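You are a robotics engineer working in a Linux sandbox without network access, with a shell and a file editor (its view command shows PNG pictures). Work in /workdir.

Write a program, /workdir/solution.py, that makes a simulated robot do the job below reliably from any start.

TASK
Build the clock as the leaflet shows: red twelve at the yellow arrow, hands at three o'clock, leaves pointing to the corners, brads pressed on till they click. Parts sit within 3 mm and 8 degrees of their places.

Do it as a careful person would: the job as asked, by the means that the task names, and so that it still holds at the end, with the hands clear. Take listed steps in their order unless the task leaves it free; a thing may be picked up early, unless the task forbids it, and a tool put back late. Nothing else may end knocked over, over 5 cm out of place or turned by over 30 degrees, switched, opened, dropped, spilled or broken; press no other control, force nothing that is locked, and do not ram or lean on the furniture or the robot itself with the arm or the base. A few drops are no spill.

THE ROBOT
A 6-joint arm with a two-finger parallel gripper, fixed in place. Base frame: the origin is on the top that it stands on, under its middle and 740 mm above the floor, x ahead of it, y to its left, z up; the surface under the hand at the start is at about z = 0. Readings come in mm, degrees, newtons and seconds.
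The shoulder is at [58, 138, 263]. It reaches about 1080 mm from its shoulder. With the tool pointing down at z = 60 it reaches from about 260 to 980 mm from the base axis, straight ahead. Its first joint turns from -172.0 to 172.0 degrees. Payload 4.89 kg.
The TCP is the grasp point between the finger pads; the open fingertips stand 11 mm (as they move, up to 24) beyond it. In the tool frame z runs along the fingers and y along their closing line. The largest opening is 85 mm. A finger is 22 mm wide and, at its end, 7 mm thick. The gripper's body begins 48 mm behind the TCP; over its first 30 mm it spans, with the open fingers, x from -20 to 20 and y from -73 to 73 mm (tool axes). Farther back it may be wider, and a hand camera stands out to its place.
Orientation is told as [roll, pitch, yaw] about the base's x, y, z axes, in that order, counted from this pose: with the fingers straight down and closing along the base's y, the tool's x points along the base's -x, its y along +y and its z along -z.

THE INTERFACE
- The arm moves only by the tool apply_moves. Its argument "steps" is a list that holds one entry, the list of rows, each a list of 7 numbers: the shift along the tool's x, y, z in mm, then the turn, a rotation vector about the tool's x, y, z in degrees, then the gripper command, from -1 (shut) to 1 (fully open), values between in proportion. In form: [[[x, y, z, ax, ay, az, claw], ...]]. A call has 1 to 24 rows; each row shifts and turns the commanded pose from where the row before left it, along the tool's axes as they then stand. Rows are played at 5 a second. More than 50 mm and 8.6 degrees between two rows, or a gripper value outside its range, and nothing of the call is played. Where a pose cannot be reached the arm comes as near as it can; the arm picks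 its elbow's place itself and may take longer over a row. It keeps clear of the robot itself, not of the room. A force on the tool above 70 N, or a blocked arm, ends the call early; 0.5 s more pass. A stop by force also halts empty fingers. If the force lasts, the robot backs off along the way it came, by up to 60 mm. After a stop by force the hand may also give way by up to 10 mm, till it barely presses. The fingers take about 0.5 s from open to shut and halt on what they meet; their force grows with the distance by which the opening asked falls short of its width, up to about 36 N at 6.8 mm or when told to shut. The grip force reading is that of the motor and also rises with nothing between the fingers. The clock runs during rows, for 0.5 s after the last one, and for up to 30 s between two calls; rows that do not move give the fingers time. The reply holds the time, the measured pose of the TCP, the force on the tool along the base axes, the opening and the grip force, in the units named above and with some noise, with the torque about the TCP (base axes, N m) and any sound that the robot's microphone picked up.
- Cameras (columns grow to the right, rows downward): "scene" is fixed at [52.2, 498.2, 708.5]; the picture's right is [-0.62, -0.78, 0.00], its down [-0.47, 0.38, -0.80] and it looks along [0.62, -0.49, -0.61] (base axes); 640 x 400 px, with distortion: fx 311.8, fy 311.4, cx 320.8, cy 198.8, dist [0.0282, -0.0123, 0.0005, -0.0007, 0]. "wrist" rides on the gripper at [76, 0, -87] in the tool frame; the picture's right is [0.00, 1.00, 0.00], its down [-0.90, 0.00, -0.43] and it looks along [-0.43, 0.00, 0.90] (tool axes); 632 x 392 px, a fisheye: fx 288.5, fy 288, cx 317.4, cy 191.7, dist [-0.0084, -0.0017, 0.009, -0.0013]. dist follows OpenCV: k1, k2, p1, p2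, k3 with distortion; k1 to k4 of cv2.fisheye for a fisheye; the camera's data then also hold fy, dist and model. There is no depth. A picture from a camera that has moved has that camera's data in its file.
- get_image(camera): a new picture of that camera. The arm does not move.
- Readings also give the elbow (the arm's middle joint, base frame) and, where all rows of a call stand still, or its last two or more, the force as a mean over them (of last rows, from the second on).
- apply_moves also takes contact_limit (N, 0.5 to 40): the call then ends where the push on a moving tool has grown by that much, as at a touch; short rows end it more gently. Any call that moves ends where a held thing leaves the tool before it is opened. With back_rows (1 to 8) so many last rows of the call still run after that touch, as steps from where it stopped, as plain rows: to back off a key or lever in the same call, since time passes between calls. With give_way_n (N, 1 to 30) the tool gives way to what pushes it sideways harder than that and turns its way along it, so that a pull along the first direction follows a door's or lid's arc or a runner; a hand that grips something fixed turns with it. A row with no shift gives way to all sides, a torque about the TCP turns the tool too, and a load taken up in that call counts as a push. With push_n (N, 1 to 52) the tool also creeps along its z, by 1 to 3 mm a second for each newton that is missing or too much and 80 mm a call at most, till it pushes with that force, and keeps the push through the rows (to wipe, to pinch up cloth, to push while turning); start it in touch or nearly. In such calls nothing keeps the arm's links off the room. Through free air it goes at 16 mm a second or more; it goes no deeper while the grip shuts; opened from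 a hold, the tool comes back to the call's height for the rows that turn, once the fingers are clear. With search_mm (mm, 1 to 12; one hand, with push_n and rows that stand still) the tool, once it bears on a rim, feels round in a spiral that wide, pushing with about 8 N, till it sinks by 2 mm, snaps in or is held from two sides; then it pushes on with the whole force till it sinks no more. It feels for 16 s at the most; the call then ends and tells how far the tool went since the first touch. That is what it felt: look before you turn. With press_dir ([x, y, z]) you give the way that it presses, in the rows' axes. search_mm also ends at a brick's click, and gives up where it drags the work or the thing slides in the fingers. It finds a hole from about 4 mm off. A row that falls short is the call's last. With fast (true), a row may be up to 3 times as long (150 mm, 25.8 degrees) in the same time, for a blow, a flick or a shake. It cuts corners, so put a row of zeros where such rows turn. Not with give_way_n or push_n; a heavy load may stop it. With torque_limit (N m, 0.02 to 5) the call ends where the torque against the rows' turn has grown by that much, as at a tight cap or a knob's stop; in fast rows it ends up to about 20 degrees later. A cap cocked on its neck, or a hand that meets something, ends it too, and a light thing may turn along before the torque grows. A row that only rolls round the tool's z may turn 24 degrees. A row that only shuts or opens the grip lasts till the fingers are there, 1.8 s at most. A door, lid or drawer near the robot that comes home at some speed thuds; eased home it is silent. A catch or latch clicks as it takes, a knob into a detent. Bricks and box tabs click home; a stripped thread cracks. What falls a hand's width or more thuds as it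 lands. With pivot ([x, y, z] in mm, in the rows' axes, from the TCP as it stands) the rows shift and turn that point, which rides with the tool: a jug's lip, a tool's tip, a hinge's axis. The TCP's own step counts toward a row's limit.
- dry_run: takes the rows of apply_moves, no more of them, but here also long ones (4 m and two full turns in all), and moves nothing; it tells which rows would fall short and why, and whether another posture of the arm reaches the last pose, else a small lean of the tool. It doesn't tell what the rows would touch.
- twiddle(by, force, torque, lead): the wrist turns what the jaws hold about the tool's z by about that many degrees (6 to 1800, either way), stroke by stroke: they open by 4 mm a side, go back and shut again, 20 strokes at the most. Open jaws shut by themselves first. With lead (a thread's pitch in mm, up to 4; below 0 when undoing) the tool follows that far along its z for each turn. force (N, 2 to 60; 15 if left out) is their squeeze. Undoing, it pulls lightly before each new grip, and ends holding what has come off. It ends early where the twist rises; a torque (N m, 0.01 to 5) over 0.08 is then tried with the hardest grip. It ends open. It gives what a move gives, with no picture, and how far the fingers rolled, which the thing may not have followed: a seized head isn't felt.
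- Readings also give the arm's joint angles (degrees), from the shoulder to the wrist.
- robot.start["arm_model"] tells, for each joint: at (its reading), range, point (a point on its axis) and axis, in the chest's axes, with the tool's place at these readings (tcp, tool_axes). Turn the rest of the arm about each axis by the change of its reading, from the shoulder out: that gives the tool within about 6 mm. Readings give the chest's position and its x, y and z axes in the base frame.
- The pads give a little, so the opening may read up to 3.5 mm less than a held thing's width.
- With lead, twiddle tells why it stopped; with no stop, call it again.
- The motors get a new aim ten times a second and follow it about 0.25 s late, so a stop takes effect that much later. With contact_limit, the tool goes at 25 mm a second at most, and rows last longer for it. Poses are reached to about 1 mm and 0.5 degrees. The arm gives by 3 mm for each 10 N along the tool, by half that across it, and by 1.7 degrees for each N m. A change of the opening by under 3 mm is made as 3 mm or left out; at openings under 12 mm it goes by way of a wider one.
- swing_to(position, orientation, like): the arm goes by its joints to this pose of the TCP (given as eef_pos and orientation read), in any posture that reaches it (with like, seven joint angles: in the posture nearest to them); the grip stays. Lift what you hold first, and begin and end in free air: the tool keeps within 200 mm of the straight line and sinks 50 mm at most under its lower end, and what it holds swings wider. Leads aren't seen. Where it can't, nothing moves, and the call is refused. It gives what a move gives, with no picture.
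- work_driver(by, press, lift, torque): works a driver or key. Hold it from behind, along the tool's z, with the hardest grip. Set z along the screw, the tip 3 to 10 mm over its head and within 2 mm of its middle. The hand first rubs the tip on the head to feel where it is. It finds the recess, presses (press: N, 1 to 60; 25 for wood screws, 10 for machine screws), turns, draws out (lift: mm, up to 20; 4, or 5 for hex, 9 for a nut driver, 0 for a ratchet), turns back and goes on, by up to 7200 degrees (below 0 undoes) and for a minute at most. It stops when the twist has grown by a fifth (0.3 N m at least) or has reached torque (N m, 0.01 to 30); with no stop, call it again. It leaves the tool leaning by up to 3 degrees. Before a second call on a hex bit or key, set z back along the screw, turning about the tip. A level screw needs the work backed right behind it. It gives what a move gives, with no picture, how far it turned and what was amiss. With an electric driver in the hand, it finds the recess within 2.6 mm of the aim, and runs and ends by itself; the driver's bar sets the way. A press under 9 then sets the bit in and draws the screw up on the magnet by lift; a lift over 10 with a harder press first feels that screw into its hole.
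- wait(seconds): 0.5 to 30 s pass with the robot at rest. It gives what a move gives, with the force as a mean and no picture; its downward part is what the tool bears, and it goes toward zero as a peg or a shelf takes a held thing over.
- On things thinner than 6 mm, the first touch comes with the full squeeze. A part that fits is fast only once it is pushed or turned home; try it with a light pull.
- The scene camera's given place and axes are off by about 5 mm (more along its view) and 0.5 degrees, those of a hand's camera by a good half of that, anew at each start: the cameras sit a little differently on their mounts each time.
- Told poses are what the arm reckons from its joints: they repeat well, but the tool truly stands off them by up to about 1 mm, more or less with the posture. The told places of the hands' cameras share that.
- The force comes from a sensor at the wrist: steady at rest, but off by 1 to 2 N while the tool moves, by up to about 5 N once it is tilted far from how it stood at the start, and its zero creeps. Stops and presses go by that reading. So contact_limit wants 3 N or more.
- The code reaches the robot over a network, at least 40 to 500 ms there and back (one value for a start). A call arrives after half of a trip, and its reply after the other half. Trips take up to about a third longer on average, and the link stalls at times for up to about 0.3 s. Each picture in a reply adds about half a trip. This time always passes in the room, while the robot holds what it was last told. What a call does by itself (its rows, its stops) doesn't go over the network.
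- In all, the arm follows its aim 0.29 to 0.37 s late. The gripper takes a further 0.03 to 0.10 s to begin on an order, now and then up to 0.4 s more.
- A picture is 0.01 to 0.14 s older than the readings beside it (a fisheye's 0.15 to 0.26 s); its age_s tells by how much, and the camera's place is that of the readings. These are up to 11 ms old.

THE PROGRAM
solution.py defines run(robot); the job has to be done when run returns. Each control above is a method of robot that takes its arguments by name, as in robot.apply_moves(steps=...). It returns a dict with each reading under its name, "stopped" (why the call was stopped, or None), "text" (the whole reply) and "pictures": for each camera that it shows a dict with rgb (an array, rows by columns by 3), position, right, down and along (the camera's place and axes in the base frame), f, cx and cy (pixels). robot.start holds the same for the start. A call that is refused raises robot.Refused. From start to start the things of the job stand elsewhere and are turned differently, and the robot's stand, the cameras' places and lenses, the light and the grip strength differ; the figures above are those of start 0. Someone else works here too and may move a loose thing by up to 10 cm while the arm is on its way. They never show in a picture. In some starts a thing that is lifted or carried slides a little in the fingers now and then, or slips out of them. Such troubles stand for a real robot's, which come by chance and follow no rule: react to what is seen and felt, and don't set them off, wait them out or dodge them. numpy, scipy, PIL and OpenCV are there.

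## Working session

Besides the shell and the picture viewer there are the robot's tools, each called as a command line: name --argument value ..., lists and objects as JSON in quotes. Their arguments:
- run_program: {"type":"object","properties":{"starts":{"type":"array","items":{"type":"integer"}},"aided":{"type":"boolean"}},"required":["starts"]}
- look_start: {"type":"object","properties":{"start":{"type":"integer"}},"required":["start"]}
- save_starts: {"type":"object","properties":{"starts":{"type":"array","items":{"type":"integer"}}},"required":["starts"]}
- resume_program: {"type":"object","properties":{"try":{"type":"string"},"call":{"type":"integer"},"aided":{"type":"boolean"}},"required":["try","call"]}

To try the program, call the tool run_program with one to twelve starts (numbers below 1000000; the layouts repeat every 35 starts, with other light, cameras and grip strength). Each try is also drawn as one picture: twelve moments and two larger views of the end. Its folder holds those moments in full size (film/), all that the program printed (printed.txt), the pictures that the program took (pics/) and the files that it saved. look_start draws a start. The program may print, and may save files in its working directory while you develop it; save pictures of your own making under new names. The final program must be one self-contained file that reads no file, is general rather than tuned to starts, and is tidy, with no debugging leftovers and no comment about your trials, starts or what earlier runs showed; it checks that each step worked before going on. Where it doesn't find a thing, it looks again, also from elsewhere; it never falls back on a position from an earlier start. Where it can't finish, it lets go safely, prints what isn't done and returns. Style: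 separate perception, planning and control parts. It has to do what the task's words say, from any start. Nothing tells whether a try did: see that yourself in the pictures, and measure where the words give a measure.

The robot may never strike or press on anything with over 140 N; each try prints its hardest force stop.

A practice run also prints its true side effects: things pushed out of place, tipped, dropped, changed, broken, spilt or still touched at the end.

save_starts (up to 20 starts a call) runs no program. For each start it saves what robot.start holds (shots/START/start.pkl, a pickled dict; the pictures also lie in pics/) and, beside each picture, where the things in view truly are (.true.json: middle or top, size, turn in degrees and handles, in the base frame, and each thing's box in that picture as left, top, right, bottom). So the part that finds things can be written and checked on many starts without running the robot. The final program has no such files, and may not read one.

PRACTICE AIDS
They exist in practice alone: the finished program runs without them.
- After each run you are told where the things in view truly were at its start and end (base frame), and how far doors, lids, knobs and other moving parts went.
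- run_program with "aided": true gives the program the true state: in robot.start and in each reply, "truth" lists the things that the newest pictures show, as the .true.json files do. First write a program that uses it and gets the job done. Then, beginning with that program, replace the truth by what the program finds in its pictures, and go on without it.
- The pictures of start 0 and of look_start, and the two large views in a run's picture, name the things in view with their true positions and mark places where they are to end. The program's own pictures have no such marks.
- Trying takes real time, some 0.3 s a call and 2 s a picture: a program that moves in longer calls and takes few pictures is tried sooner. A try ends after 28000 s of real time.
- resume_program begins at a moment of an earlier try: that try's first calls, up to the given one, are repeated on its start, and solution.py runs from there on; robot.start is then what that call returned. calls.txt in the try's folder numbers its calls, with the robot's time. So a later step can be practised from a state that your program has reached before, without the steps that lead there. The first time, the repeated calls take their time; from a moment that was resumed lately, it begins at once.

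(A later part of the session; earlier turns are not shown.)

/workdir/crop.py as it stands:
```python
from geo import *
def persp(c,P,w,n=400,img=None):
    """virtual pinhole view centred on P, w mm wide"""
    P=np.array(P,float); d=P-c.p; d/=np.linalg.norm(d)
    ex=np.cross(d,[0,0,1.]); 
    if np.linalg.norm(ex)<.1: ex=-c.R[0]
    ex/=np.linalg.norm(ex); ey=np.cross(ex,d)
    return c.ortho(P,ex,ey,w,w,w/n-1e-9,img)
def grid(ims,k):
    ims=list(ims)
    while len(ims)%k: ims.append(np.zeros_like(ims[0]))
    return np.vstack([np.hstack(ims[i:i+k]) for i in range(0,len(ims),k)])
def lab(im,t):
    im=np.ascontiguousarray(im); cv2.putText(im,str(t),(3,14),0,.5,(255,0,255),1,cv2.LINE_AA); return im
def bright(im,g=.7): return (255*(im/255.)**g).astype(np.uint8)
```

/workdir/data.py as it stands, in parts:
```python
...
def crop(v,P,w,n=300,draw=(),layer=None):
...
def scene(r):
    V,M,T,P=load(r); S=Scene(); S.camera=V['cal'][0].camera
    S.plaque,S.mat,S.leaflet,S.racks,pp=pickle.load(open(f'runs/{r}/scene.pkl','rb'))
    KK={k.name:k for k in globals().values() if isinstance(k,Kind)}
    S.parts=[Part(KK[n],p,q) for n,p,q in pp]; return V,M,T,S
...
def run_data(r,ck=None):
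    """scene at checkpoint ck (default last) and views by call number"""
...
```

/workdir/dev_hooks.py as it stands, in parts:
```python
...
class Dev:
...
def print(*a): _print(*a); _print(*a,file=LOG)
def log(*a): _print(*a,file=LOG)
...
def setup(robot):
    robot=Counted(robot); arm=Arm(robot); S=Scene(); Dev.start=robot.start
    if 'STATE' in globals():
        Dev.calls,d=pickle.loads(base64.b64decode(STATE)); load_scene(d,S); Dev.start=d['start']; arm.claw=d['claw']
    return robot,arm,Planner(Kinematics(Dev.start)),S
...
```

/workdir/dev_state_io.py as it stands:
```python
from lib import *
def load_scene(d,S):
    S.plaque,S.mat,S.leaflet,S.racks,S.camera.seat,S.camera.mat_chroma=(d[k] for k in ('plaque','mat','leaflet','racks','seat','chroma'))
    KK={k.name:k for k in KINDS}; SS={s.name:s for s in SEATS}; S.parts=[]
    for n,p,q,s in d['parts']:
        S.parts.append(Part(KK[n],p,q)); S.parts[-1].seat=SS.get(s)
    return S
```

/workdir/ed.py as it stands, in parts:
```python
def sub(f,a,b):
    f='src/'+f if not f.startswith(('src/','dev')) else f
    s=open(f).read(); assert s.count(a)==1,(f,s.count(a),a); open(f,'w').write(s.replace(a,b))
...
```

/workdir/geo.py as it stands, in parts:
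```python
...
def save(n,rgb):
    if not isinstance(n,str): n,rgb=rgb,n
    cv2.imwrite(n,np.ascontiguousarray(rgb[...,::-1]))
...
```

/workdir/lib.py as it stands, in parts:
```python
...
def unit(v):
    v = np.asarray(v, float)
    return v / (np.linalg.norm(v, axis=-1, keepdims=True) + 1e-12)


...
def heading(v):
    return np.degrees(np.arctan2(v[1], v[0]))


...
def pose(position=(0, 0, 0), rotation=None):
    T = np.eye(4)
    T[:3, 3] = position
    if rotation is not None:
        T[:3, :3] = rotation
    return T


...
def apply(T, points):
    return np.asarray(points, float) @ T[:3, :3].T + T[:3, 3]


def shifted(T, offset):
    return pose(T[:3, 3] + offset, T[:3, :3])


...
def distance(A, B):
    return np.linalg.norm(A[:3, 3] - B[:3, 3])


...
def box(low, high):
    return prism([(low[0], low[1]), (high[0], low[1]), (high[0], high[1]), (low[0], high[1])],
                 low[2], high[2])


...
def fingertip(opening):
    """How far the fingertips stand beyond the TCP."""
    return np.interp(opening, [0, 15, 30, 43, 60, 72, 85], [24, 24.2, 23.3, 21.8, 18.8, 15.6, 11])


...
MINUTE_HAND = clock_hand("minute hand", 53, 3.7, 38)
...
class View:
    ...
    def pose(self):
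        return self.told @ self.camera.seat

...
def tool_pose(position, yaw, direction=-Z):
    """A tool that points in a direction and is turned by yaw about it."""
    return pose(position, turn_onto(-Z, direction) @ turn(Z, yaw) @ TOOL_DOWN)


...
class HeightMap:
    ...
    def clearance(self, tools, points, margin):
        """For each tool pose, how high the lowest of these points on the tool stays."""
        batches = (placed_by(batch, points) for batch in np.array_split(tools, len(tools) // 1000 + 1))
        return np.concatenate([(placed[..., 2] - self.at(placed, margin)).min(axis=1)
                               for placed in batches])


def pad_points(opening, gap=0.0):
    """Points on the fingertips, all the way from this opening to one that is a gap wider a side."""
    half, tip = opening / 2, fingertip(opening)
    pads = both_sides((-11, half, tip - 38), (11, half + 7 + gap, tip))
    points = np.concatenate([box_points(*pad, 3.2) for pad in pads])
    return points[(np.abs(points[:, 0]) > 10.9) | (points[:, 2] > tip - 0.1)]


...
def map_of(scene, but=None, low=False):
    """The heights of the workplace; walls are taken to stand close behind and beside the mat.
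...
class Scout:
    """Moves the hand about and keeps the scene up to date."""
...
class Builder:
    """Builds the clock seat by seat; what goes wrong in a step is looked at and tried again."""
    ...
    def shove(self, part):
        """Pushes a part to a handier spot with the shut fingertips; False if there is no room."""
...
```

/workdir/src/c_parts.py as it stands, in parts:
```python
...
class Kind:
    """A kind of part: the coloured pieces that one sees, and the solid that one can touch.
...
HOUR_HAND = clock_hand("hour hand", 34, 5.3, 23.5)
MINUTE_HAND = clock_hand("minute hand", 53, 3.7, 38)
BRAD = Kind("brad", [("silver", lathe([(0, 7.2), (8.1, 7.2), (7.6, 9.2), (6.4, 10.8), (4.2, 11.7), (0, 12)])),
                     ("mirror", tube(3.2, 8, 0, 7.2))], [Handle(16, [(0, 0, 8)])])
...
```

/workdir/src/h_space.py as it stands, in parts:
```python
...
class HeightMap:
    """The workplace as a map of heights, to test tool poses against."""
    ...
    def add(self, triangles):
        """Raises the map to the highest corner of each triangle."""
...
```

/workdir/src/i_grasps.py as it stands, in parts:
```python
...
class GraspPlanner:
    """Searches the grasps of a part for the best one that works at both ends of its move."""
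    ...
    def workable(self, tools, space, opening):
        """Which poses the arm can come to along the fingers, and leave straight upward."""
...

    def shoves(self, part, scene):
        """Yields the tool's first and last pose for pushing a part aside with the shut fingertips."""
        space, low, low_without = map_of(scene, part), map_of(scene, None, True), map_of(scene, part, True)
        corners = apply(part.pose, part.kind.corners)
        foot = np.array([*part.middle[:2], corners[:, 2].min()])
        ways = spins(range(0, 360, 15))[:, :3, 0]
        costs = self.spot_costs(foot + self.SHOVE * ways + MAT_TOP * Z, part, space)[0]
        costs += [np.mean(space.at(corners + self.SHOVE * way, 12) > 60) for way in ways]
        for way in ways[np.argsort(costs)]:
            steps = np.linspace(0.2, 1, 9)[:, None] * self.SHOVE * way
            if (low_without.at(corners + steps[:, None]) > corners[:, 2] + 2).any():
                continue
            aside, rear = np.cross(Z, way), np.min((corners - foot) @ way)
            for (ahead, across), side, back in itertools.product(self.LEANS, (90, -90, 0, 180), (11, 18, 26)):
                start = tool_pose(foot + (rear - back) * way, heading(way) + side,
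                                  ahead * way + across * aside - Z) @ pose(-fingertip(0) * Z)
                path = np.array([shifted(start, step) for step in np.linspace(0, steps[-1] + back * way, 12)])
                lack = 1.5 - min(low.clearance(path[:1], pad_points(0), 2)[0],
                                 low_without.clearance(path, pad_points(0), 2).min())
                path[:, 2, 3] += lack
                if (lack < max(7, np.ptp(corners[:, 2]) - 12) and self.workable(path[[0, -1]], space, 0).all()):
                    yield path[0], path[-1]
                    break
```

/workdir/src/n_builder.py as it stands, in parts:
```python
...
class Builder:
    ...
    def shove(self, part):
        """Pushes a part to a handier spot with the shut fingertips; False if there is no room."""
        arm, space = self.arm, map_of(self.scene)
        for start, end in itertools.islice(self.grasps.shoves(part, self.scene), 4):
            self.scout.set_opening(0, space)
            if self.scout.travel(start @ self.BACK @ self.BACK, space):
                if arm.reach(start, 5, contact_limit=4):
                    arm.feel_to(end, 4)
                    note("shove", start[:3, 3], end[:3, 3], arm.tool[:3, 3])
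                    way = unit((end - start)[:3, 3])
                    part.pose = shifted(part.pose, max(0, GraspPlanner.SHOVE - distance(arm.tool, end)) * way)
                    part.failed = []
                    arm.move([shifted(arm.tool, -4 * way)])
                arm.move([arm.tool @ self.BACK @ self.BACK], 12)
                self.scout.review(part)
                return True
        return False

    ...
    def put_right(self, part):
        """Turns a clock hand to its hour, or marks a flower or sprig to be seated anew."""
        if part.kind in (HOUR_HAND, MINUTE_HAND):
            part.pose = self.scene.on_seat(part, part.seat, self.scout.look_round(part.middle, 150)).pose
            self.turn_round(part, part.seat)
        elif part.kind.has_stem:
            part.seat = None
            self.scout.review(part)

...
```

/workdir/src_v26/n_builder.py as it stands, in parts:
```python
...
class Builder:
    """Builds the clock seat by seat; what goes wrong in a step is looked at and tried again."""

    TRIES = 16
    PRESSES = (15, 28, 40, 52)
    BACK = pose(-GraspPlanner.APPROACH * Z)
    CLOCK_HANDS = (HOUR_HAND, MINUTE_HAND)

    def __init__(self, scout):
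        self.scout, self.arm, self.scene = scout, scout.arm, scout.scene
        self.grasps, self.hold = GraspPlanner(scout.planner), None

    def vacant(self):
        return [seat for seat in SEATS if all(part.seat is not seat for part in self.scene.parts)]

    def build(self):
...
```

View /workdir/runs/043_start13/film.png

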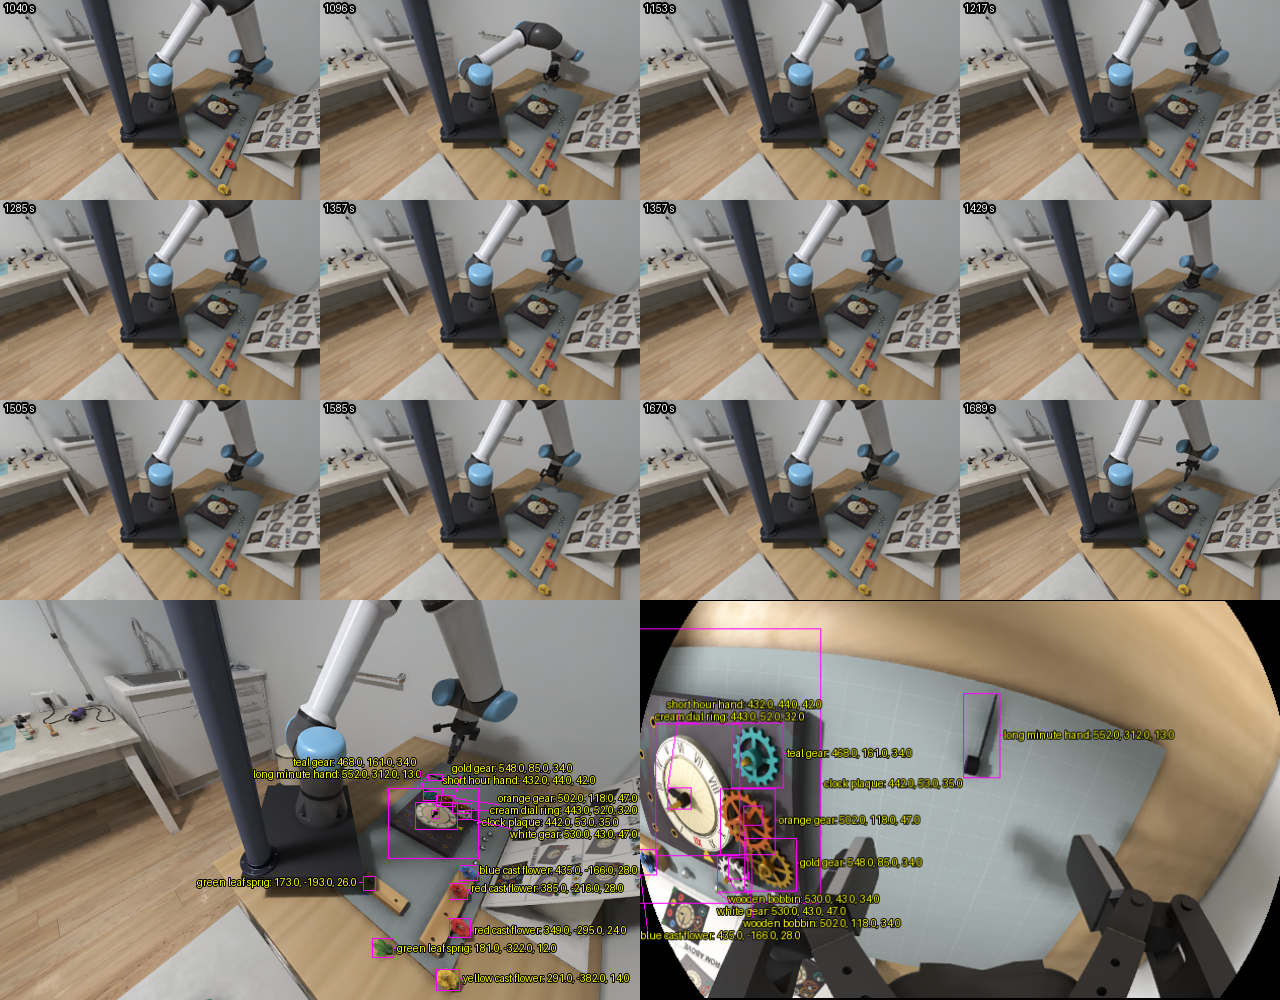

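```bash
cd /workdir && cat > t.py <<'E'
import lib; lib.note=lambda *a:None
from data import *
S,V=run_data('043_start13')
print(V.numbers)
p=[p for p in S.parts if p.kind is MINUTE_HAND][0]
print(p.pose,p.tilt,p.quality)
ims=[]
for n,P in ((595,(590,275,12)),(598,(590,275,12)),(639,(630,260,12)),(642,(630,260,12)),(V.numbers[-2],p.middle),(V.numbers[-1],p.middle)):
    n=min(V.numbers,key=lambda k:abs(k-n))
    ims.append(lab(crop(V[n],P,130,400,[(MINUTE_HAND,p.pose)] if n>800 else []),str(n)))
save('v/a.png',grid(ims,3))
E
python3 t.py
```

```text
[572, 576, 581, 596, 599, 602, 605, 616, 620, 625, 640, 643, 654, 657, 668, 671, 682, 685, 696, 700, 713, 717, 731, 734, 743, 747, 759, 762, 773, 777, 789, 793, 805, 809, 822, 825]
[[ -0.09  -0.7   -0.71 570.85]
 [  0.04   0.71  -0.7  298.82]
 [  1.    -0.09  -0.03  14.81]
 [  0.     0.     0.     1.  ]] 91.95662797666958 1.259332486114546
```

View /workdir/v/a.png

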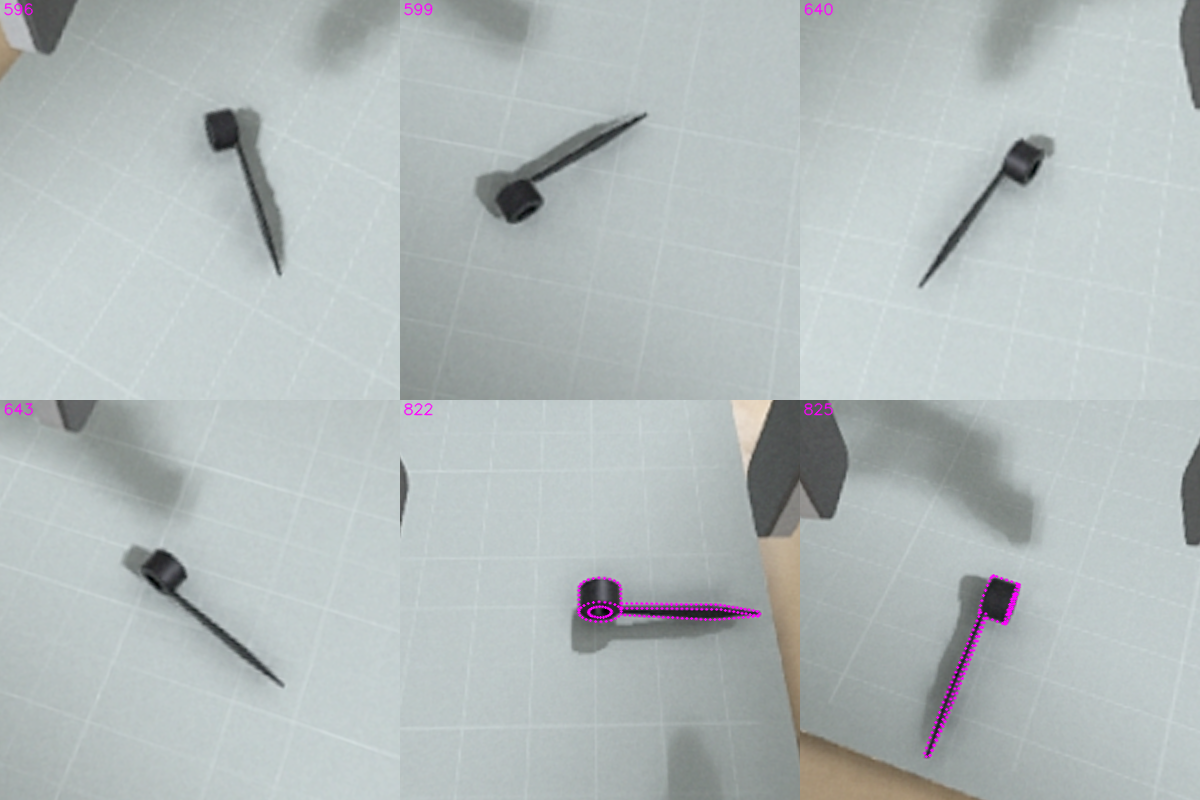

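```bash
cd /workdir && sed -n '70,100p' runs/043_start13/calls.txt | cut -c1-260; grep -n "^66[0-3]\|^ *66[0-3]" runs/043_start13/calls.txt | cut -c1-400; sed -n 1,224p src/h_space.py | head -110
```

```text
70 98.7 s get_image
71 99.4 s dry_run
72 101.7 s apply_moves
73 102.1 s get_image
74 102.8 s dry_run
75 108.2 s apply_moves
76 108.5 s get_image
77 109.2 s dry_run
78 111.3 s apply_moves
79 111.7 s get_image
80 143.0 s apply_moves
81 145.6 s apply_moves
82 146.0 s dry_run
83 151.6 s apply_moves
84 152.0 s get_image
85 154.9 s apply_moves
86 156.8 s apply_moves
87 158.0 s apply_moves
88 158.5 s dry_run
89 161.8 s apply_moves
90 162.1 s get_image
91 162.8 s dry_run
92 164.5 s apply_moves
93 164.9 s get_image
94 166.8 s apply_moves
95 168.8 s apply_moves
96 170.7 s apply_moves
97 172.6 s apply_moves
98 173.0 s get_image
99 174.5 s apply_moves
100 175.5 s dry_run
660:660 1265.5 s apply_moves
661:661 1269.2 s apply_moves
662:662 1270.7 s apply_moves
663:663 1272.2 s apply_moves
# ======================================================================================
# Planning: free space, routes and viewpoints.
# ======================================================================================

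class HeightMap:
    """The workplace as a map of heights, to test tool poses against."""

    ORIGIN, SIZE = np.array([-400.0, -1000.0]), (2000, 1700)
    COARSE = 5
    TALL = 2000.0

    def __init__(self):
        self.heights = np.zeros(self.SIZE, np.float32)
        self._widened = {}

    def add(self, triangles):
        """Raises the map to the highest corner of each triangle."""
        corners = (triangles[..., :2] - self.ORIGIN).round().astype(np.int32)
        low = np.clip(corners.min(axis=(0, 1)), 0, None)
        high = np.maximum(corners.max(axis=(0, 1)) + 1, low)
        region = self.heights[low[1]:high[1], low[0]:high[0]]
        if region.size:
            layer, tops = np.zeros_like(region), triangles[..., 2].max(axis=1)
            for k in np.argsort(tops):
                cv2.fillConvexPoly(layer, corners[k] - low, float(tops[k]))
            np.maximum(region, layer, out=region)
        self._widened.clear()

    def at(self, points, margin=0):
        """The greatest height within the margin of each point."""
        cell = 1 if margin < 8 else self.COARSE
        if margin not in self._widened:
            heights = self.heights
            if cell > 1:
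                heights = cv2.dilate(heights, np.ones((cell, cell), np.uint8))
                heights = np.ascontiguousarray(heights[cell // 2::cell, cell // 2::cell])
            size = 2 * round(margin / cell) + 1
            self._widened[margin] = cv2.dilate(
                heights, cv2.getStructuringElement(cv2.MORPH_ELLIPSE, (size, size)))
        heights = self._widened[margin]
        index = ((points[..., :2] - self.ORIGIN + 0.5) / cell).astype(int)
        return heights[np.clip(index[..., 1], 0, heights.shape[0] - 1),
                       np.clip(index[..., 0], 0, heights.shape[1] - 1)]

    def clearance(self, tools, points, margin):
        """For each tool pose, how high the lowest of these points on the tool stays."""
        batches = (placed_by(batch, points) for batch in np.array_split(tools, len(tools) // 1000 + 1))
        return np.concatenate([(placed[..., 2] - self.at(placed, margin)).min(axis=1)
                               for placed in batches])


def pad_points(opening, gap=0.0):
    """Points on the fingertips, all the way from this opening to one that is a gap wider a side."""
    half, tip = opening / 2, fingertip(opening)
    pads = both_sides((-11, half, tip - 38), (11, half + 7 + gap, tip))
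    points = np.concatenate([box_points(*pad, 3.2) for pad in pads])
    return points[(np.abs(points[:, 0]) > 10.9) | (points[:, 2] > tip - 0.1)]


def hand_points(opening):
    return np.concatenate([box_points(*part, 16) for part in finger_links(opening) + HAND_BODY])


def placed_by(tools, points):
    return points @ tools[:, :3, :3].transpose(0, 2, 1) + tools[:, None, :3, 3]


def nearest_to_segment(points, start, end):
    """For each row, the least distance of its points from its segment."""
    along, points = (end - start)[:, None], points - start[:, None]
    share = np.clip(np.sum(points * along, axis=2) / np.sum(along * along, axis=2), 0, 1)
    return np.linalg.norm(points - share[..., None] * along, axis=2).min(axis=1)


def hand_clear(tools, space, opening):
    return space.clearance(tools, hand_points(opening), 10) > 4


def map_of(scene, but=None, low=False):
    """The heights of the workplace; walls are taken to stand close behind and beside the mat.

    For what stays low, there is room under the sides of the leaning leaflet."""
    space = HeightMap()
    space.add(stand_triangles())
    if scene.mat is not None:
        x, y = MAT_HALF
        space.add(apply(scene.mat, sheet(rectangle(MAT_HALF))))
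        for low, high in (((-2000, y + 230), (2000, 2000)), ((-2000, -y), (-x - 200, 2000))):
            space.add(apply(scene.mat, box((*low, 0), (*high, HeightMap.TALL))))
        (width, length), lean = LEAFLET_HALF, np.radians(LEAFLET_LEAN)
        for up in np.arange(0, 2 * length, 8.0):
            top, back = 6 + (up + 8) * np.cos(lean), 2 * length * np.sin(lean) + 30
            half = width - 40 if low and top > 80 else width + 2
            front = up * np.sin(lean) - 2
            space.add(apply(scene.leaflet, box((-half, front, 0),
                                               (half, front + 6 if low and top <= 80 else back, top))))
    if scene.plaque is not None:
        space.add(apply(scene.plaque, np.concatenate(PLAQUE_SOLID)))
    for T, half in zip(scene.racks, RACK_HALVES):
        space.add(apply(T, rack_solid(half)))
    for part in scene.parts:
        if part is not but:
            space.add(part.solid)
    return space


class Planner:
    """Chooses tool poses that the arm reaches without touching anything, and ways to them."""

    LINK_RADIUS = 62
```

```bash
cd /workdir && cp -r src src_v30 && python3 - <<'E'
from ed import *
sub('src/h_space.py','''        for low, high in (((-2000, y + 230), (2000, 2000)), ((-2000, -y), (-x - 200, 2000))):
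            space.add(apply(scene.mat, box((*low, 0), (*high, HeightMap.TALL))))''','''        for near, far in (((-2000, y + 230), (2000, 2000)), ((-2000, -y), (-x - 200, 2000))):
            space.add(apply(scene.mat, box((*near, 0), (*far, HeightMap.TALL))))''')
E
cat > dev_y.py <<'E'
def run(robot):
    robot,arm,P,S=setup(robot); scout=Scout(arm,P,S); B=Builder(scout); Dev.verbose=True
    part=[p for p in S.parts if p.kind is MINUTE_HAND][0]
    _play=arm.play
    def play(rows,**o):
        r=_play(rows,**o); log(len(rows),o,arm.reply['orientation'],arm.reply['ft_torque'],arm.reply['text'][:0]); return r
    arm.play=play
    B.shove(part); B.shove(part)
E
python3 mk.py dev_y.py 043_start13 826; sed -n 110,224p src/h_space.py
```

```text
    LINK_RADIUS = 62
    UNSEEN = 48.0    # how high a part may reach that lies where none is known

    def __init__(self, kinematics):
        self.kinematics = kinematics

    def postures(self, tools, space, opening):
        """For each pose the joints, whether the arm takes it without coming near itself, and
        whether its links and the hand's body stay clear of the workplace."""
        joints, reached = self.kinematics.inverse(tools)
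        _, points, axes = self.kinematics.forward(joints)
        hand = placed_by(tools, hand_points(opening))
        wrist = np.stack([tools[:, :3, 3] - length * tools[:, :3, 2]
                          for length in (170, 205, 245, 280)] + [points[:, 4]], axis=1)
        elbow = points[:, 2] + 131 * axes[:, 1]
        for start, end, room in ((points[:, 0], points[:, 1], 143), (points[:, 1], elbow, 135)):
            reached &= nearest_to_segment(hand, start, end) > 90
            reached &= nearest_to_segment(wrist, start, end) > room
        forearm = np.linspace(points[:, 3], points[:, 2], 6, axis=1)
        links = np.concatenate([forearm, wrist[:, [0, 2, 4]]], axis=1)
        room = (links[..., 2] - space.at(links, self.LINK_RADIUS)).min(axis=1)
        return joints, reached, (room > self.LINK_RADIUS) & hand_clear(tools, space, opening)

    def arm_clear(self, tools, space, opening):
        """Which poses are in reach with the hand's body and the arm's links clear."""
        good = hand_clear(tools, space, opening)
        if good.any():
            _, reached, clear = self.postures(tools[good], space, opening)
            good[good] = reached & clear
        return good

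    def sweep(self, start, goal):
        """Poses from start to goal, turning the way round that the last joint allows."""
        joints = self.kinematics.inverse(np.array([start, goal]))[0]
        swing = joints[1] - joints[0]
        spin = swing[0] - swing[-1]
        spin += wrap(yaw_of(goal) - yaw_of(start) - spin)
        lean = angle(start[:3, 2], goal[:3, 2])
        count = int(max(distance(start, goal) / 36, np.hypot(spin, lean) / 6.5)) + 1
        return np.array([tool_pose(start[:3, 3] + share * (goal[:3, 3] - start[:3, 3]),
                                   yaw_of(start) + share * spin,
                                   start[:3, 2] + share * (goal[:3, 2] - start[:3, 2]))
                         for share in np.linspace(0, 1, count + 1)[1:]])

    def routes(self, start, goal, space, opening, gap, load):
        """Yields free ways between two poses: straight, over the top, or by way of the middle.

        The arm may rise out of a tight spot, and work its way out of a strained posture."""
        def lifted(T, height):
            return shifted(T, max(0, height - T[2, 3]) * Z)

        def middle(T):
            base = self.kinematics.points[0] * (1, 1, 0)
            position = base + 400 * unit((T[:3, 3] - base) * (1, 1, 0)) + T[2, 3] * Z
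            return tool_pose(position, yaw_of(T))

        ways = [[]]
        for heights in ((75, 95, 115, 140), (175, 215, 335)):
            ends = [(lifted(start, height), lifted(goal, height)) for height in heights]
            ways += [[up, down] for up, down in ends]
            for up, down in ends[1:]:
                ways += [[up, middle(up), down], [up, middle(down), down],
                         [up, middle(up), middle(down), down], [middle(up), middle(down)],
                         [middle(up), down], [up, middle(down)]]
        tips = np.vstack([pad_points(opening), load])
        least = min(gap, space.clearance(np.array([start, goal]), tips, 5).min() - 1)
        for stations in ways:
            stations = [start] + stations + [goal]
            way = np.concatenate([self.sweep(a, b) for a, b in zip(stations, stations[1:])])
            fine = np.array([blend(a, b, share) for a, b in zip([start, *way], way)
                             for share in (0.25, 0.5, 0.75, 1)])
            aside = np.minimum(*(np.linalg.norm((fine - end)[:, :2, 3], axis=1) for end in (start, goal)))
            low = placed_by(fine, tips)[..., 2].min(axis=1) < self.UNSEEN
            if ((space.clearance(fine, tips, 5) < np.where(aside > 15, gap, least))
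                    | (low & (aside > 15))).any():
                continue
            poses = np.array([start, *way])
            joints, reached, clear = self.postures(poses, space, opening)
            reached |= ~np.logical_or.accumulate(reached)
            clear |= [np.linalg.norm((T - start)[:2, 3]) + np.linalg.norm(turn_between(T, start)) < 8
                      for T in poses]
            if (reached & clear).all() and np.abs(np.diff(joints, axis=0)).max() < 40:
                yield way

    def viewpoint(self, target, reach, space, opening, gap, now, wish=None, unlike=()):
        """A tool pose from which the hand camera sees the target from about that far.

        wish is the line of sight that is preferred; those in unlike are to be avoided."""
        candidates, costs, sights = [], [], []
        for yaw in np.arange(-180, 180, 15.0):
            forward, left = turn(Z, yaw) @ X, turn(Z, yaw) @ Y
            for pitch, roll in ((0, 0), (12, 0), (25, 0), (40, 0), (-14, 0), (-28, 0), (-42, 0),
                                (0, 20), (0, -20), (-20, 20), (-20, -20), (20, 20), (20, -20)):
                direction = -Z + np.tan(np.radians(pitch)) * forward + np.tan(np.radians(roll)) * left
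                T = tool_pose((0, 0, 0), yaw, direction)
                for slant, longer in ((28, 1), (10, 1), (22, 1.25), (0, 1.25), (10, 1.6)):
                    sight = T[:3, :3] @ turn(Y, -slant) @ Z
                    position = target - longer * reach * sight - T[:3, :3] @ CAMERA_PLACE
                    candidates.append(shifted(T, position))
                    sights.append(sight)
                    costs.append(np.hypot(pitch, roll) / 30 + 4 * (longer - 1) + (28 - slant) / 60)
        candidates, costs, sights = np.array(candidates), np.array(costs), np.array(sights)
        costs += np.abs(wrap(yaw_of(candidates) - yaw_of(now))) / 250
        costs += np.clip(angle(sights, -Z) - 45, 0, None) / 8
        if wish is not None:
            costs += angle(sights, wish) / 12
        for other in unlike:
            costs += np.clip(42 - angle(sights, other), 0, None) / 8
        for back in (25, 45, 70):
            blocker = target - back * sights
            costs += 3 * (space.at(blocker) > blocker[:, 2] + 2)
        order = np.argsort(costs)
        for batch in np.array_split(order, 12):
            batch = batch[space.clearance(candidates[batch], pad_points(opening), 5) > gap]
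            yield from candidates[batch[self.arm_clear(candidates[batch], space, opening)]]
```

resume_program --try "043_start13" --call 826

```text
start 13: the program ran to its end; ended at 1762 s after 31 calls; force stops 0; side effects: none; picture: runs/044_start13/film.png
truly, at the start (base frame, mm): clock plaque middle [442.0, 53.0, 35.0], turned -135.0 degrees; cream dial ring middle [283.0, -120.0, 12.0], turned -95.0 degrees; short hour hand middle [565.0, 218.0, 13.0], turned -45.0 degrees; long minute hand middle [632.0, 285.0, 12.0], turned -45.0 degrees; gold gear middle [682.0, 95.0, 14.0], turned -135.0 degrees; teal gear middle [619.0, 159.0, 14.0], turned -135.0 degrees; orange gear middle [784.0, 119.0, 14.0], turned 170.0 degrees; white gear middle [834.0, 254.0, 14.0], turned 22.0 degrees; wooden bobbin middle [683.0, 284.0, 15.0], turned -19.0 degrees; red cast flower middle [385.0, -216.0, 28.0], turned -135.0 degrees; yellow cast flower middle [290.0, -381.0, 14.0], turned 50.0 degrees; red cast flower middle [349.0, -295.0, 24.0], turned 50.0 degrees; blue cast flower middle [435.0, -166.0, 28.0], turned -135.0 degrees; green leaf sprig middle [173.0, -193.0, 26.0], turned 135.0 degrees; green leaf sprig middle [181.0, -322.0, 12.0], turned -112.0 degrees; silver brad middle [584.0, 34.0, 14.0], turned 171.0 degrees
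truly, at the end (base frame, mm): clock plaque middle [442.0, 53.0, 35.0], turned -135.0 degrees; cream dial ring middle [443.0, 52.0, 32.0], turned -136.0 degrees; short hour hand middle [432.0, 44.0, 42.0], turned 133.0 degrees; long minute hand middle [535.0, 315.0, 13.0], turned 149.0 degrees; gold gear middle [548.0, 85.0, 34.0], turned -135.0 degrees; teal gear middle [468.0, 161.0, 34.0], turned -135.0 degrees; orange gear middle [502.0, 118.0, 47.0], turned 170.0 degrees; white gear middle [530.0, 43.0, 47.0], turned -3.0 degrees; wooden bobbin middle [502.0, 118.0, 34.0], turned -23.0 degrees; red cast flower middle [385.0, -216.0, 28.0], turned -135.0 degrees; yellow cast flower middle [291.0, -383.0, 14.0], turned 50.0 degrees; red cast flower middle [349.0, -295.0, 24.0], turned 50.0 degrees; blue cast flower middle [435.0, -166.0, 28.0], turned -135.0 degrees; green leaf sprig middle [173.0, -193.0, 26.0], turned 135.0 degrees; green leaf sprig middle [181.0, -322.0, 12.0], turned -112.0 degrees; silver brad middle [584.0, 34.0, 14.0], turned 171.0 degrees
```

```bash
cd /workdir && cut -c1-260 runs/044_start13/log.txt
```

```text
   #827  [571.9, 290.9, 69.3] F [0.3, 0.1, 0.0] op 0.0 16.6 
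4 {} [0.0, 0.0, -30.3] [0.01, 0.07, 0.02] 
   #829  [584.3, 286.5, 97.4] F [0.1, 0.4, -0.6] op 0.0 16.4 
16 {} [0.0, 0.0, -119.5] [-0.05, 0.03, 0.01] 
   #830 {'contact_limit': 4} [584.4, 286.6, 33.3] F [-0.2, 0.4, -0.1] op 0.0 15.8 
14 {'contact_limit': 4} [0.0, 0.0, -120.0] [-0.04, 0.02, 0.03] 
   #831 {'contact_limit': 4} [583.2, 287.4, 33.4] F [0.0, 0.6, -0.2] op 0.0 16.4 stopped in row 3: the force on the tool changed by as much as was asked; the commanded pose now lies on the row's line, as far along as the tool got
12 {'contact_limit': 4} [-0.1, 0.0, -120.0] [-0.07, 0.03, 0.0] 
    831 shove [583.93 286.27  33.5 ] [543.22 309.77  33.5 ] [583.2 287.4  33.4]
   #832  [586.7, 285.3, 33.4] F [0.0, 0.7, -0.3] op 0.0 16.7 
3 {} [0.0, 0.0, -120.0] [-0.1, 0.03, 0.02] 
   #833  [586.7, 285.1, 97.7] F [0.0, 0.4, -0.6] op 0.0 16.3 
8 {} [0.0, 0.0, -120.0] [-0.05, 0.05, 0.01] 
   #834  [586.8, 285.1, 97.5] F [0.0, 0.5, -0.6] op 85.1 0.1 
4 {} [0.0, 0.0, -120.2] [-0.05, 0.04, 0.0] 
   #836  [567.1, 295.5, 70.1] F [0.4, 0.7, -0.4] op 85.1 0.0 
3 {} [-0.2, -0.2, -120.3] [-0.08, 0.07, 0.02] 
   #839  [567.0, 295.5, 69.6] F [0.1, 0.6, -0.1] op 85.1 0.1 
   #840  [567.8, 296.2, 70.1] F [0.0, 0.4, -0.5] op 85.1 0.0 
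42 {} [-0.3, 0.0, 135.1] [-0.03, -0.01, 0.0] 
   #842  [567.8, 296.2, 70.0] F [0.2, 0.6, -0.3] op 0.0 17.5 
4 {} [-0.3, 0.0, 135.1] [-0.06, 0.02, 0.01] 
   #844  [573.9, 291.3, 86.5] F [0.2, 0.9, -0.5] op 0.0 18.0 
   #845  [578.6, 289.0, 97.7] F [-0.2, 0.6, -0.2] op 0.0 17.5 
42 {} [0.5, -0.3, -119.6] [-0.06, 0.0, -0.01] 
   #846 {'contact_limit': 4} [577.8, 289.0, 34.1] F [1.3, 0.1, 1.7] op 0.0 18.1 
14 {'contact_limit': 4} [-0.2, -0.1, -120.1] [-0.06, -0.02, 0.01] 
   #847 {'contact_limit': 4} [573.7, 291.1, 33.9] F [0.0, 0.5, -0.3] op 0.0 17.3 stopped in row 3: the force on the tool changed by as much as was asked; the commanded pose now lies on the row's line, as far along as the tool got
12 {'contact_limit': 4} [-0.3, -0.1, -120.0] [-0.06, 0.03, 0.01] 
    847 shove [577.92 288.85  33.5 ] [537.22 312.35  33.5 ] [573.7 291.1  33.9]
   #848  [577.1, 288.7, 33.0] F [-0.1, 0.7, -0.3] op 0.0 18.2 
3 {} [-0.2, -0.1, -120.1] [-0.09, 0.02, 0.01] 
   #849  [577.3, 289.0, 97.5] F [0.3, 0.5, -0.7] op 0.0 17.5 
8 {} [-0.2, -0.1, -120.1] [-0.05, 0.06, 0.0] 
   #850  [577.4, 288.8, 97.5] F [0.1, 0.3, -0.4] op 85.1 0.1 
4 {} [-0.4, 0.3, -120.1] [-0.03, 0.03, -0.01] 
   #852  [562.4, 297.6, 70.6] F [0.6, 0.1, -0.3] op 85.1 0.0 
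3 {} [0.3, -0.5, -120.1] [0.0, 0.1, 0.01] 
   #855  [562.5, 297.5, 70.1] F [0.1, 0.6, 0.1] op 85.1 0.1 
   #856  [561.1, 298.7, 70.1] F [0.4, 0.5, -0.3] op 85.1 0.0 
42 {} [-0.1, 0.0, 134.9] [-0.03, 0.09, 0.01] 
```

```bash
cd /workdir && python3 - <<'E'
from ed import *
sub('src/i_grasps.py','''    def shoves(self, part, scene):
''','''    def topplings(self, part, scene):
        """Yields the tool's first and last pose for tipping a clock hand from its side onto its foot."""
        if part.kind in CLOCK_HANDS and 60 < part.tilt < 120:
            space, way = map_of(scene, part), -unit(part.pose[:3, 2] * (1, 1, 0))
            tip = part.middle - 16 * way + (fingertip(0) + 3.5) * Z
            for side in (90, -90):
                start = tool_pose(tip, heading(way) + side)
                path = np.array([start, shifted(start, 17 * way + 2 * Z)])
                if (self.workable(path, space, 0) & (space.clearance(path, pad_points(0), 2) > 1)).all():
                    yield path[0], path[-1]

    def shoves(self, part, scene):
''')
sub('src/c_parts.py','''BRAD = Kind(''','''CLOCK_HANDS = (HOUR_HAND, MINUTE_HAND)
BRAD = Kind(''')
sub('src/n_builder.py','if part.kind in (HOUR_HAND, MINUTE_HAND):','if part.kind in CLOCK_HANDS:')
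sub('src/n_builder.py','''        """Pushes a part to a handier spot with the shut fingertips; False if there is no room."""
        arm, space = self.arm, map_of(self.scene)
        for start, end in itertools.islice(self.grasps.shoves(part, self.scene), 4):''','''        """Tips a part over, or pushes it to a handier spot, with the shut fingertips; False if
        there is no room for that."""
        arm, space = self.arm, map_of(self.scene)
        pushes = itertools.chain(self.grasps.topplings(part, self.scene),
                                 self.grasps.shoves(part, self.scene))
        for start, end in itertools.islice(pushes, 4):''')
sub('src/n_builder.py','''                    way = unit((end - start)[:3, 3])
                    part.pose = shifted(part.pose, max(0, GraspPlanner.SHOVE - distance(arm.tool, end)) * way)
''','''                    way, pushed = unit((end - start)[:3, 3]), distance(start, arm.tool) - 11
                    part.pose = shifted(part.pose, np.clip(pushed, 0, GraspPlanner.SHOVE) * way)
''')
E
python3 mk.py dev_run.py 043_start13 826; cat t_mc.py | head -50
```

```text
import lib; lib.note=lambda *a:None
from data import *
import sys,time,collections
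run,ck,what,N=sys.argv[1],int(sys.argv[2]),sys.argv[3],int(sys.argv[4])
S,V=run_data(run,ck); P=Planner(Kinematics(V.C[ck]['start'])); G=GraspPlanner(P)
kind,R0={'sprig':(SPRIG,turn(Y,-28.3)@turn(X,90)@turn(Z,-90)),'sprigup':(SPRIG,turn(X,172)),'flower':(RED_FLOWER,turn(X,54)),'flowerup':(RED_FLOWER,turn(X,180)),'bobbin':(BOBBIN,turn(X,90)),'brad':(BRAD,np.eye(3))}[what]
seat=[s for s in SEATS if s.kind is kind][-1]
S.parts=[p for p in S.parts if not(p.kind is kind and (p.seat is None or p.seat is seat))]
base=map_of(S); rng=np.random.default_rng(int(sys.argv[5]) if len(sys.argv)>5 else 0); res=collections.Counter(); surf=surface_points(kind.solid,2)
class FakeScout: pass
n=0
while n<N:
    R=turn(Z,rng.uniform(0,360))@R0
    if kind is SPRIG and rng.random()<.5: R=R@turn(Y,180)
    if what=='sprigup': R=turn(Z,rng.uniform(0,360))@R0
    m=np.array([rng.uniform(-400,400),rng.uniform(-190,240),0]); c=apply(S.mat,m); fl=S.floor_at(c)[0]
    T=pose(c,R); T[2,3]+=fl-apply(T,kind.corners)[:,2].min(); pts=apply(T,surf)
    if (base.at(pts)>pts[:,2]+.5).any() or np.ptp(S.floor_at(pts[pts[:,2]<fl+2]))>0 or not(base.at(pts,15)>fl+1).any(): continue
    if np.linalg.norm(c[:2]-(60,0))<230: continue
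    n+=1; part=Part(kind,T,1); S.parts.append(part); space=map_of(S,part); t0=time.time()
    t=first(t for sw in ((0,105) if kind is SPRIG else (0,)) for t in G.transfers(part,Assembling(seat,S.plaque,sw),space)); how='direct'
    if t is None: t=first(t for g in G.resting_places(part,S.mat,space) for t in G.transfers(part,g,space)); how='lay'
    if t is None: how='shove' if first(G.shoves(part,map_of(S),space)) else 'NONE'
    res[how,t and round(t.width)]+=1; S.parts.remove(part)
    if how in('NONE','shove'): print(how,m[:2],'floor',round(fl),'y',S.mat[:3,:3].T@R[:,1],'z',S.mat[:3,:3].T@R[:,2],'r',round(np.linalg.norm(c[:2]-(60,0))),round(time.time()-t0,1))
print(sorted(res.items(),key=str)); print('racks',[apply(invert(S.mat),r[:3,3]) for r in S.racks],'leaflet',apply(invert(S.mat),S.leaflet[:3,3]),'plaque',apply(invert(S.mat),S.plaque[:3,3]))
```

resume_program --try "043_start13" --call 826 --aided true

```text
start 13: the program ran to its end; ended at 2706 s after 560 calls; force stops 0; side effects: none; picture: runs/045_start13/film.png
truly, at the start (base frame, mm): clock plaque middle [442.0, 53.0, 35.0], turned -135.0 degrees; cream dial ring middle [283.0, -120.0, 12.0], turned -95.0 degrees; short hour hand middle [565.0, 218.0, 13.0], turned -45.0 degrees; long minute hand middle [632.0, 285.0, 12.0], turned -45.0 degrees; gold gear middle [682.0, 95.0, 14.0], turned -135.0 degrees; teal gear middle [619.0, 159.0, 14.0], turned -135.0 degrees; orange gear middle [784.0, 119.0, 14.0], turned 170.0 degrees; white gear middle [834.0, 254.0, 14.0], turned 22.0 degrees; wooden bobbin middle [683.0, 284.0, 15.0], turned -19.0 degrees; red cast flower middle [385.0, -216.0, 28.0], turned -135.0 degrees; yellow cast flower middle [290.0, -381.0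, 14.0], turned 50.0 degrees; red cast flower middle [349.0, -295.0, 24.0], turned 50.0 degrees; blue cast flower middle [435.0, -166.0, 28.0], turned -135.0 degrees; green leaf sprig middle [173.0, -193.0, 26.0], turned 135.0 degrees; green leaf sprig middle [181.0, -322.0, 12.0], turned -112.0 degrees; silver brad middle [584.0, 34.0, 14.0], turned 171.0 degrees
truly, at the end (base frame, mm): clock plaque middle [442.0, 53.0, 35.0], turned -135.0 degrees; cream dial ring middle [443.0, 52.0, 32.0], turned -136.0 degrees; short hour hand middle [432.0, 44.0, 43.0], turned 133.0 degrees; long minute hand middle [459.0, 37.0, 51.0], turned -134.0 degrees; gold gear middle [548.0, 85.0, 34.0], turned -135.0 degrees; teal gear middle [469.0, 161.0, 34.0], turned -135.0 degrees; orange gear middle [502.0, 118.0, 47.0], turned 170.0 degrees; wooden bobbin middle [530.0, 43.0, 35.0], turned -82.0 degrees; white gear middle [530.0, 43.0, 47.0], turned -3.0 degrees; wooden bobbin middle [502.0, 118.0, 35.0], turned -23.0 degrees; red cast flower middle [393.0, -35.0, 30.0], turned -135.0 degrees; yellow cast flower middle [355.0, 2.0, 30.0], turned -161.0 degrees; red cast flower middle [352.0, 58.0, 30.0], turned 34.0 degrees; blue cast flower middle [448.0, -38.0, 30.0], turned -135.0 degrees; green leaf sprig middle [418.0, -90.0, 28.0], turned 178.0 degrees; green leaf sprig middle [300.0, 30.0, 28.0], turned 92.0 degrees
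lower leaves: the part has slipped out of the fingers
lower leaves: the part does not seem to lie as it did
lower leaves: the part is not in its seat
lower leaves: the part did not go into its seat
BUILT
```

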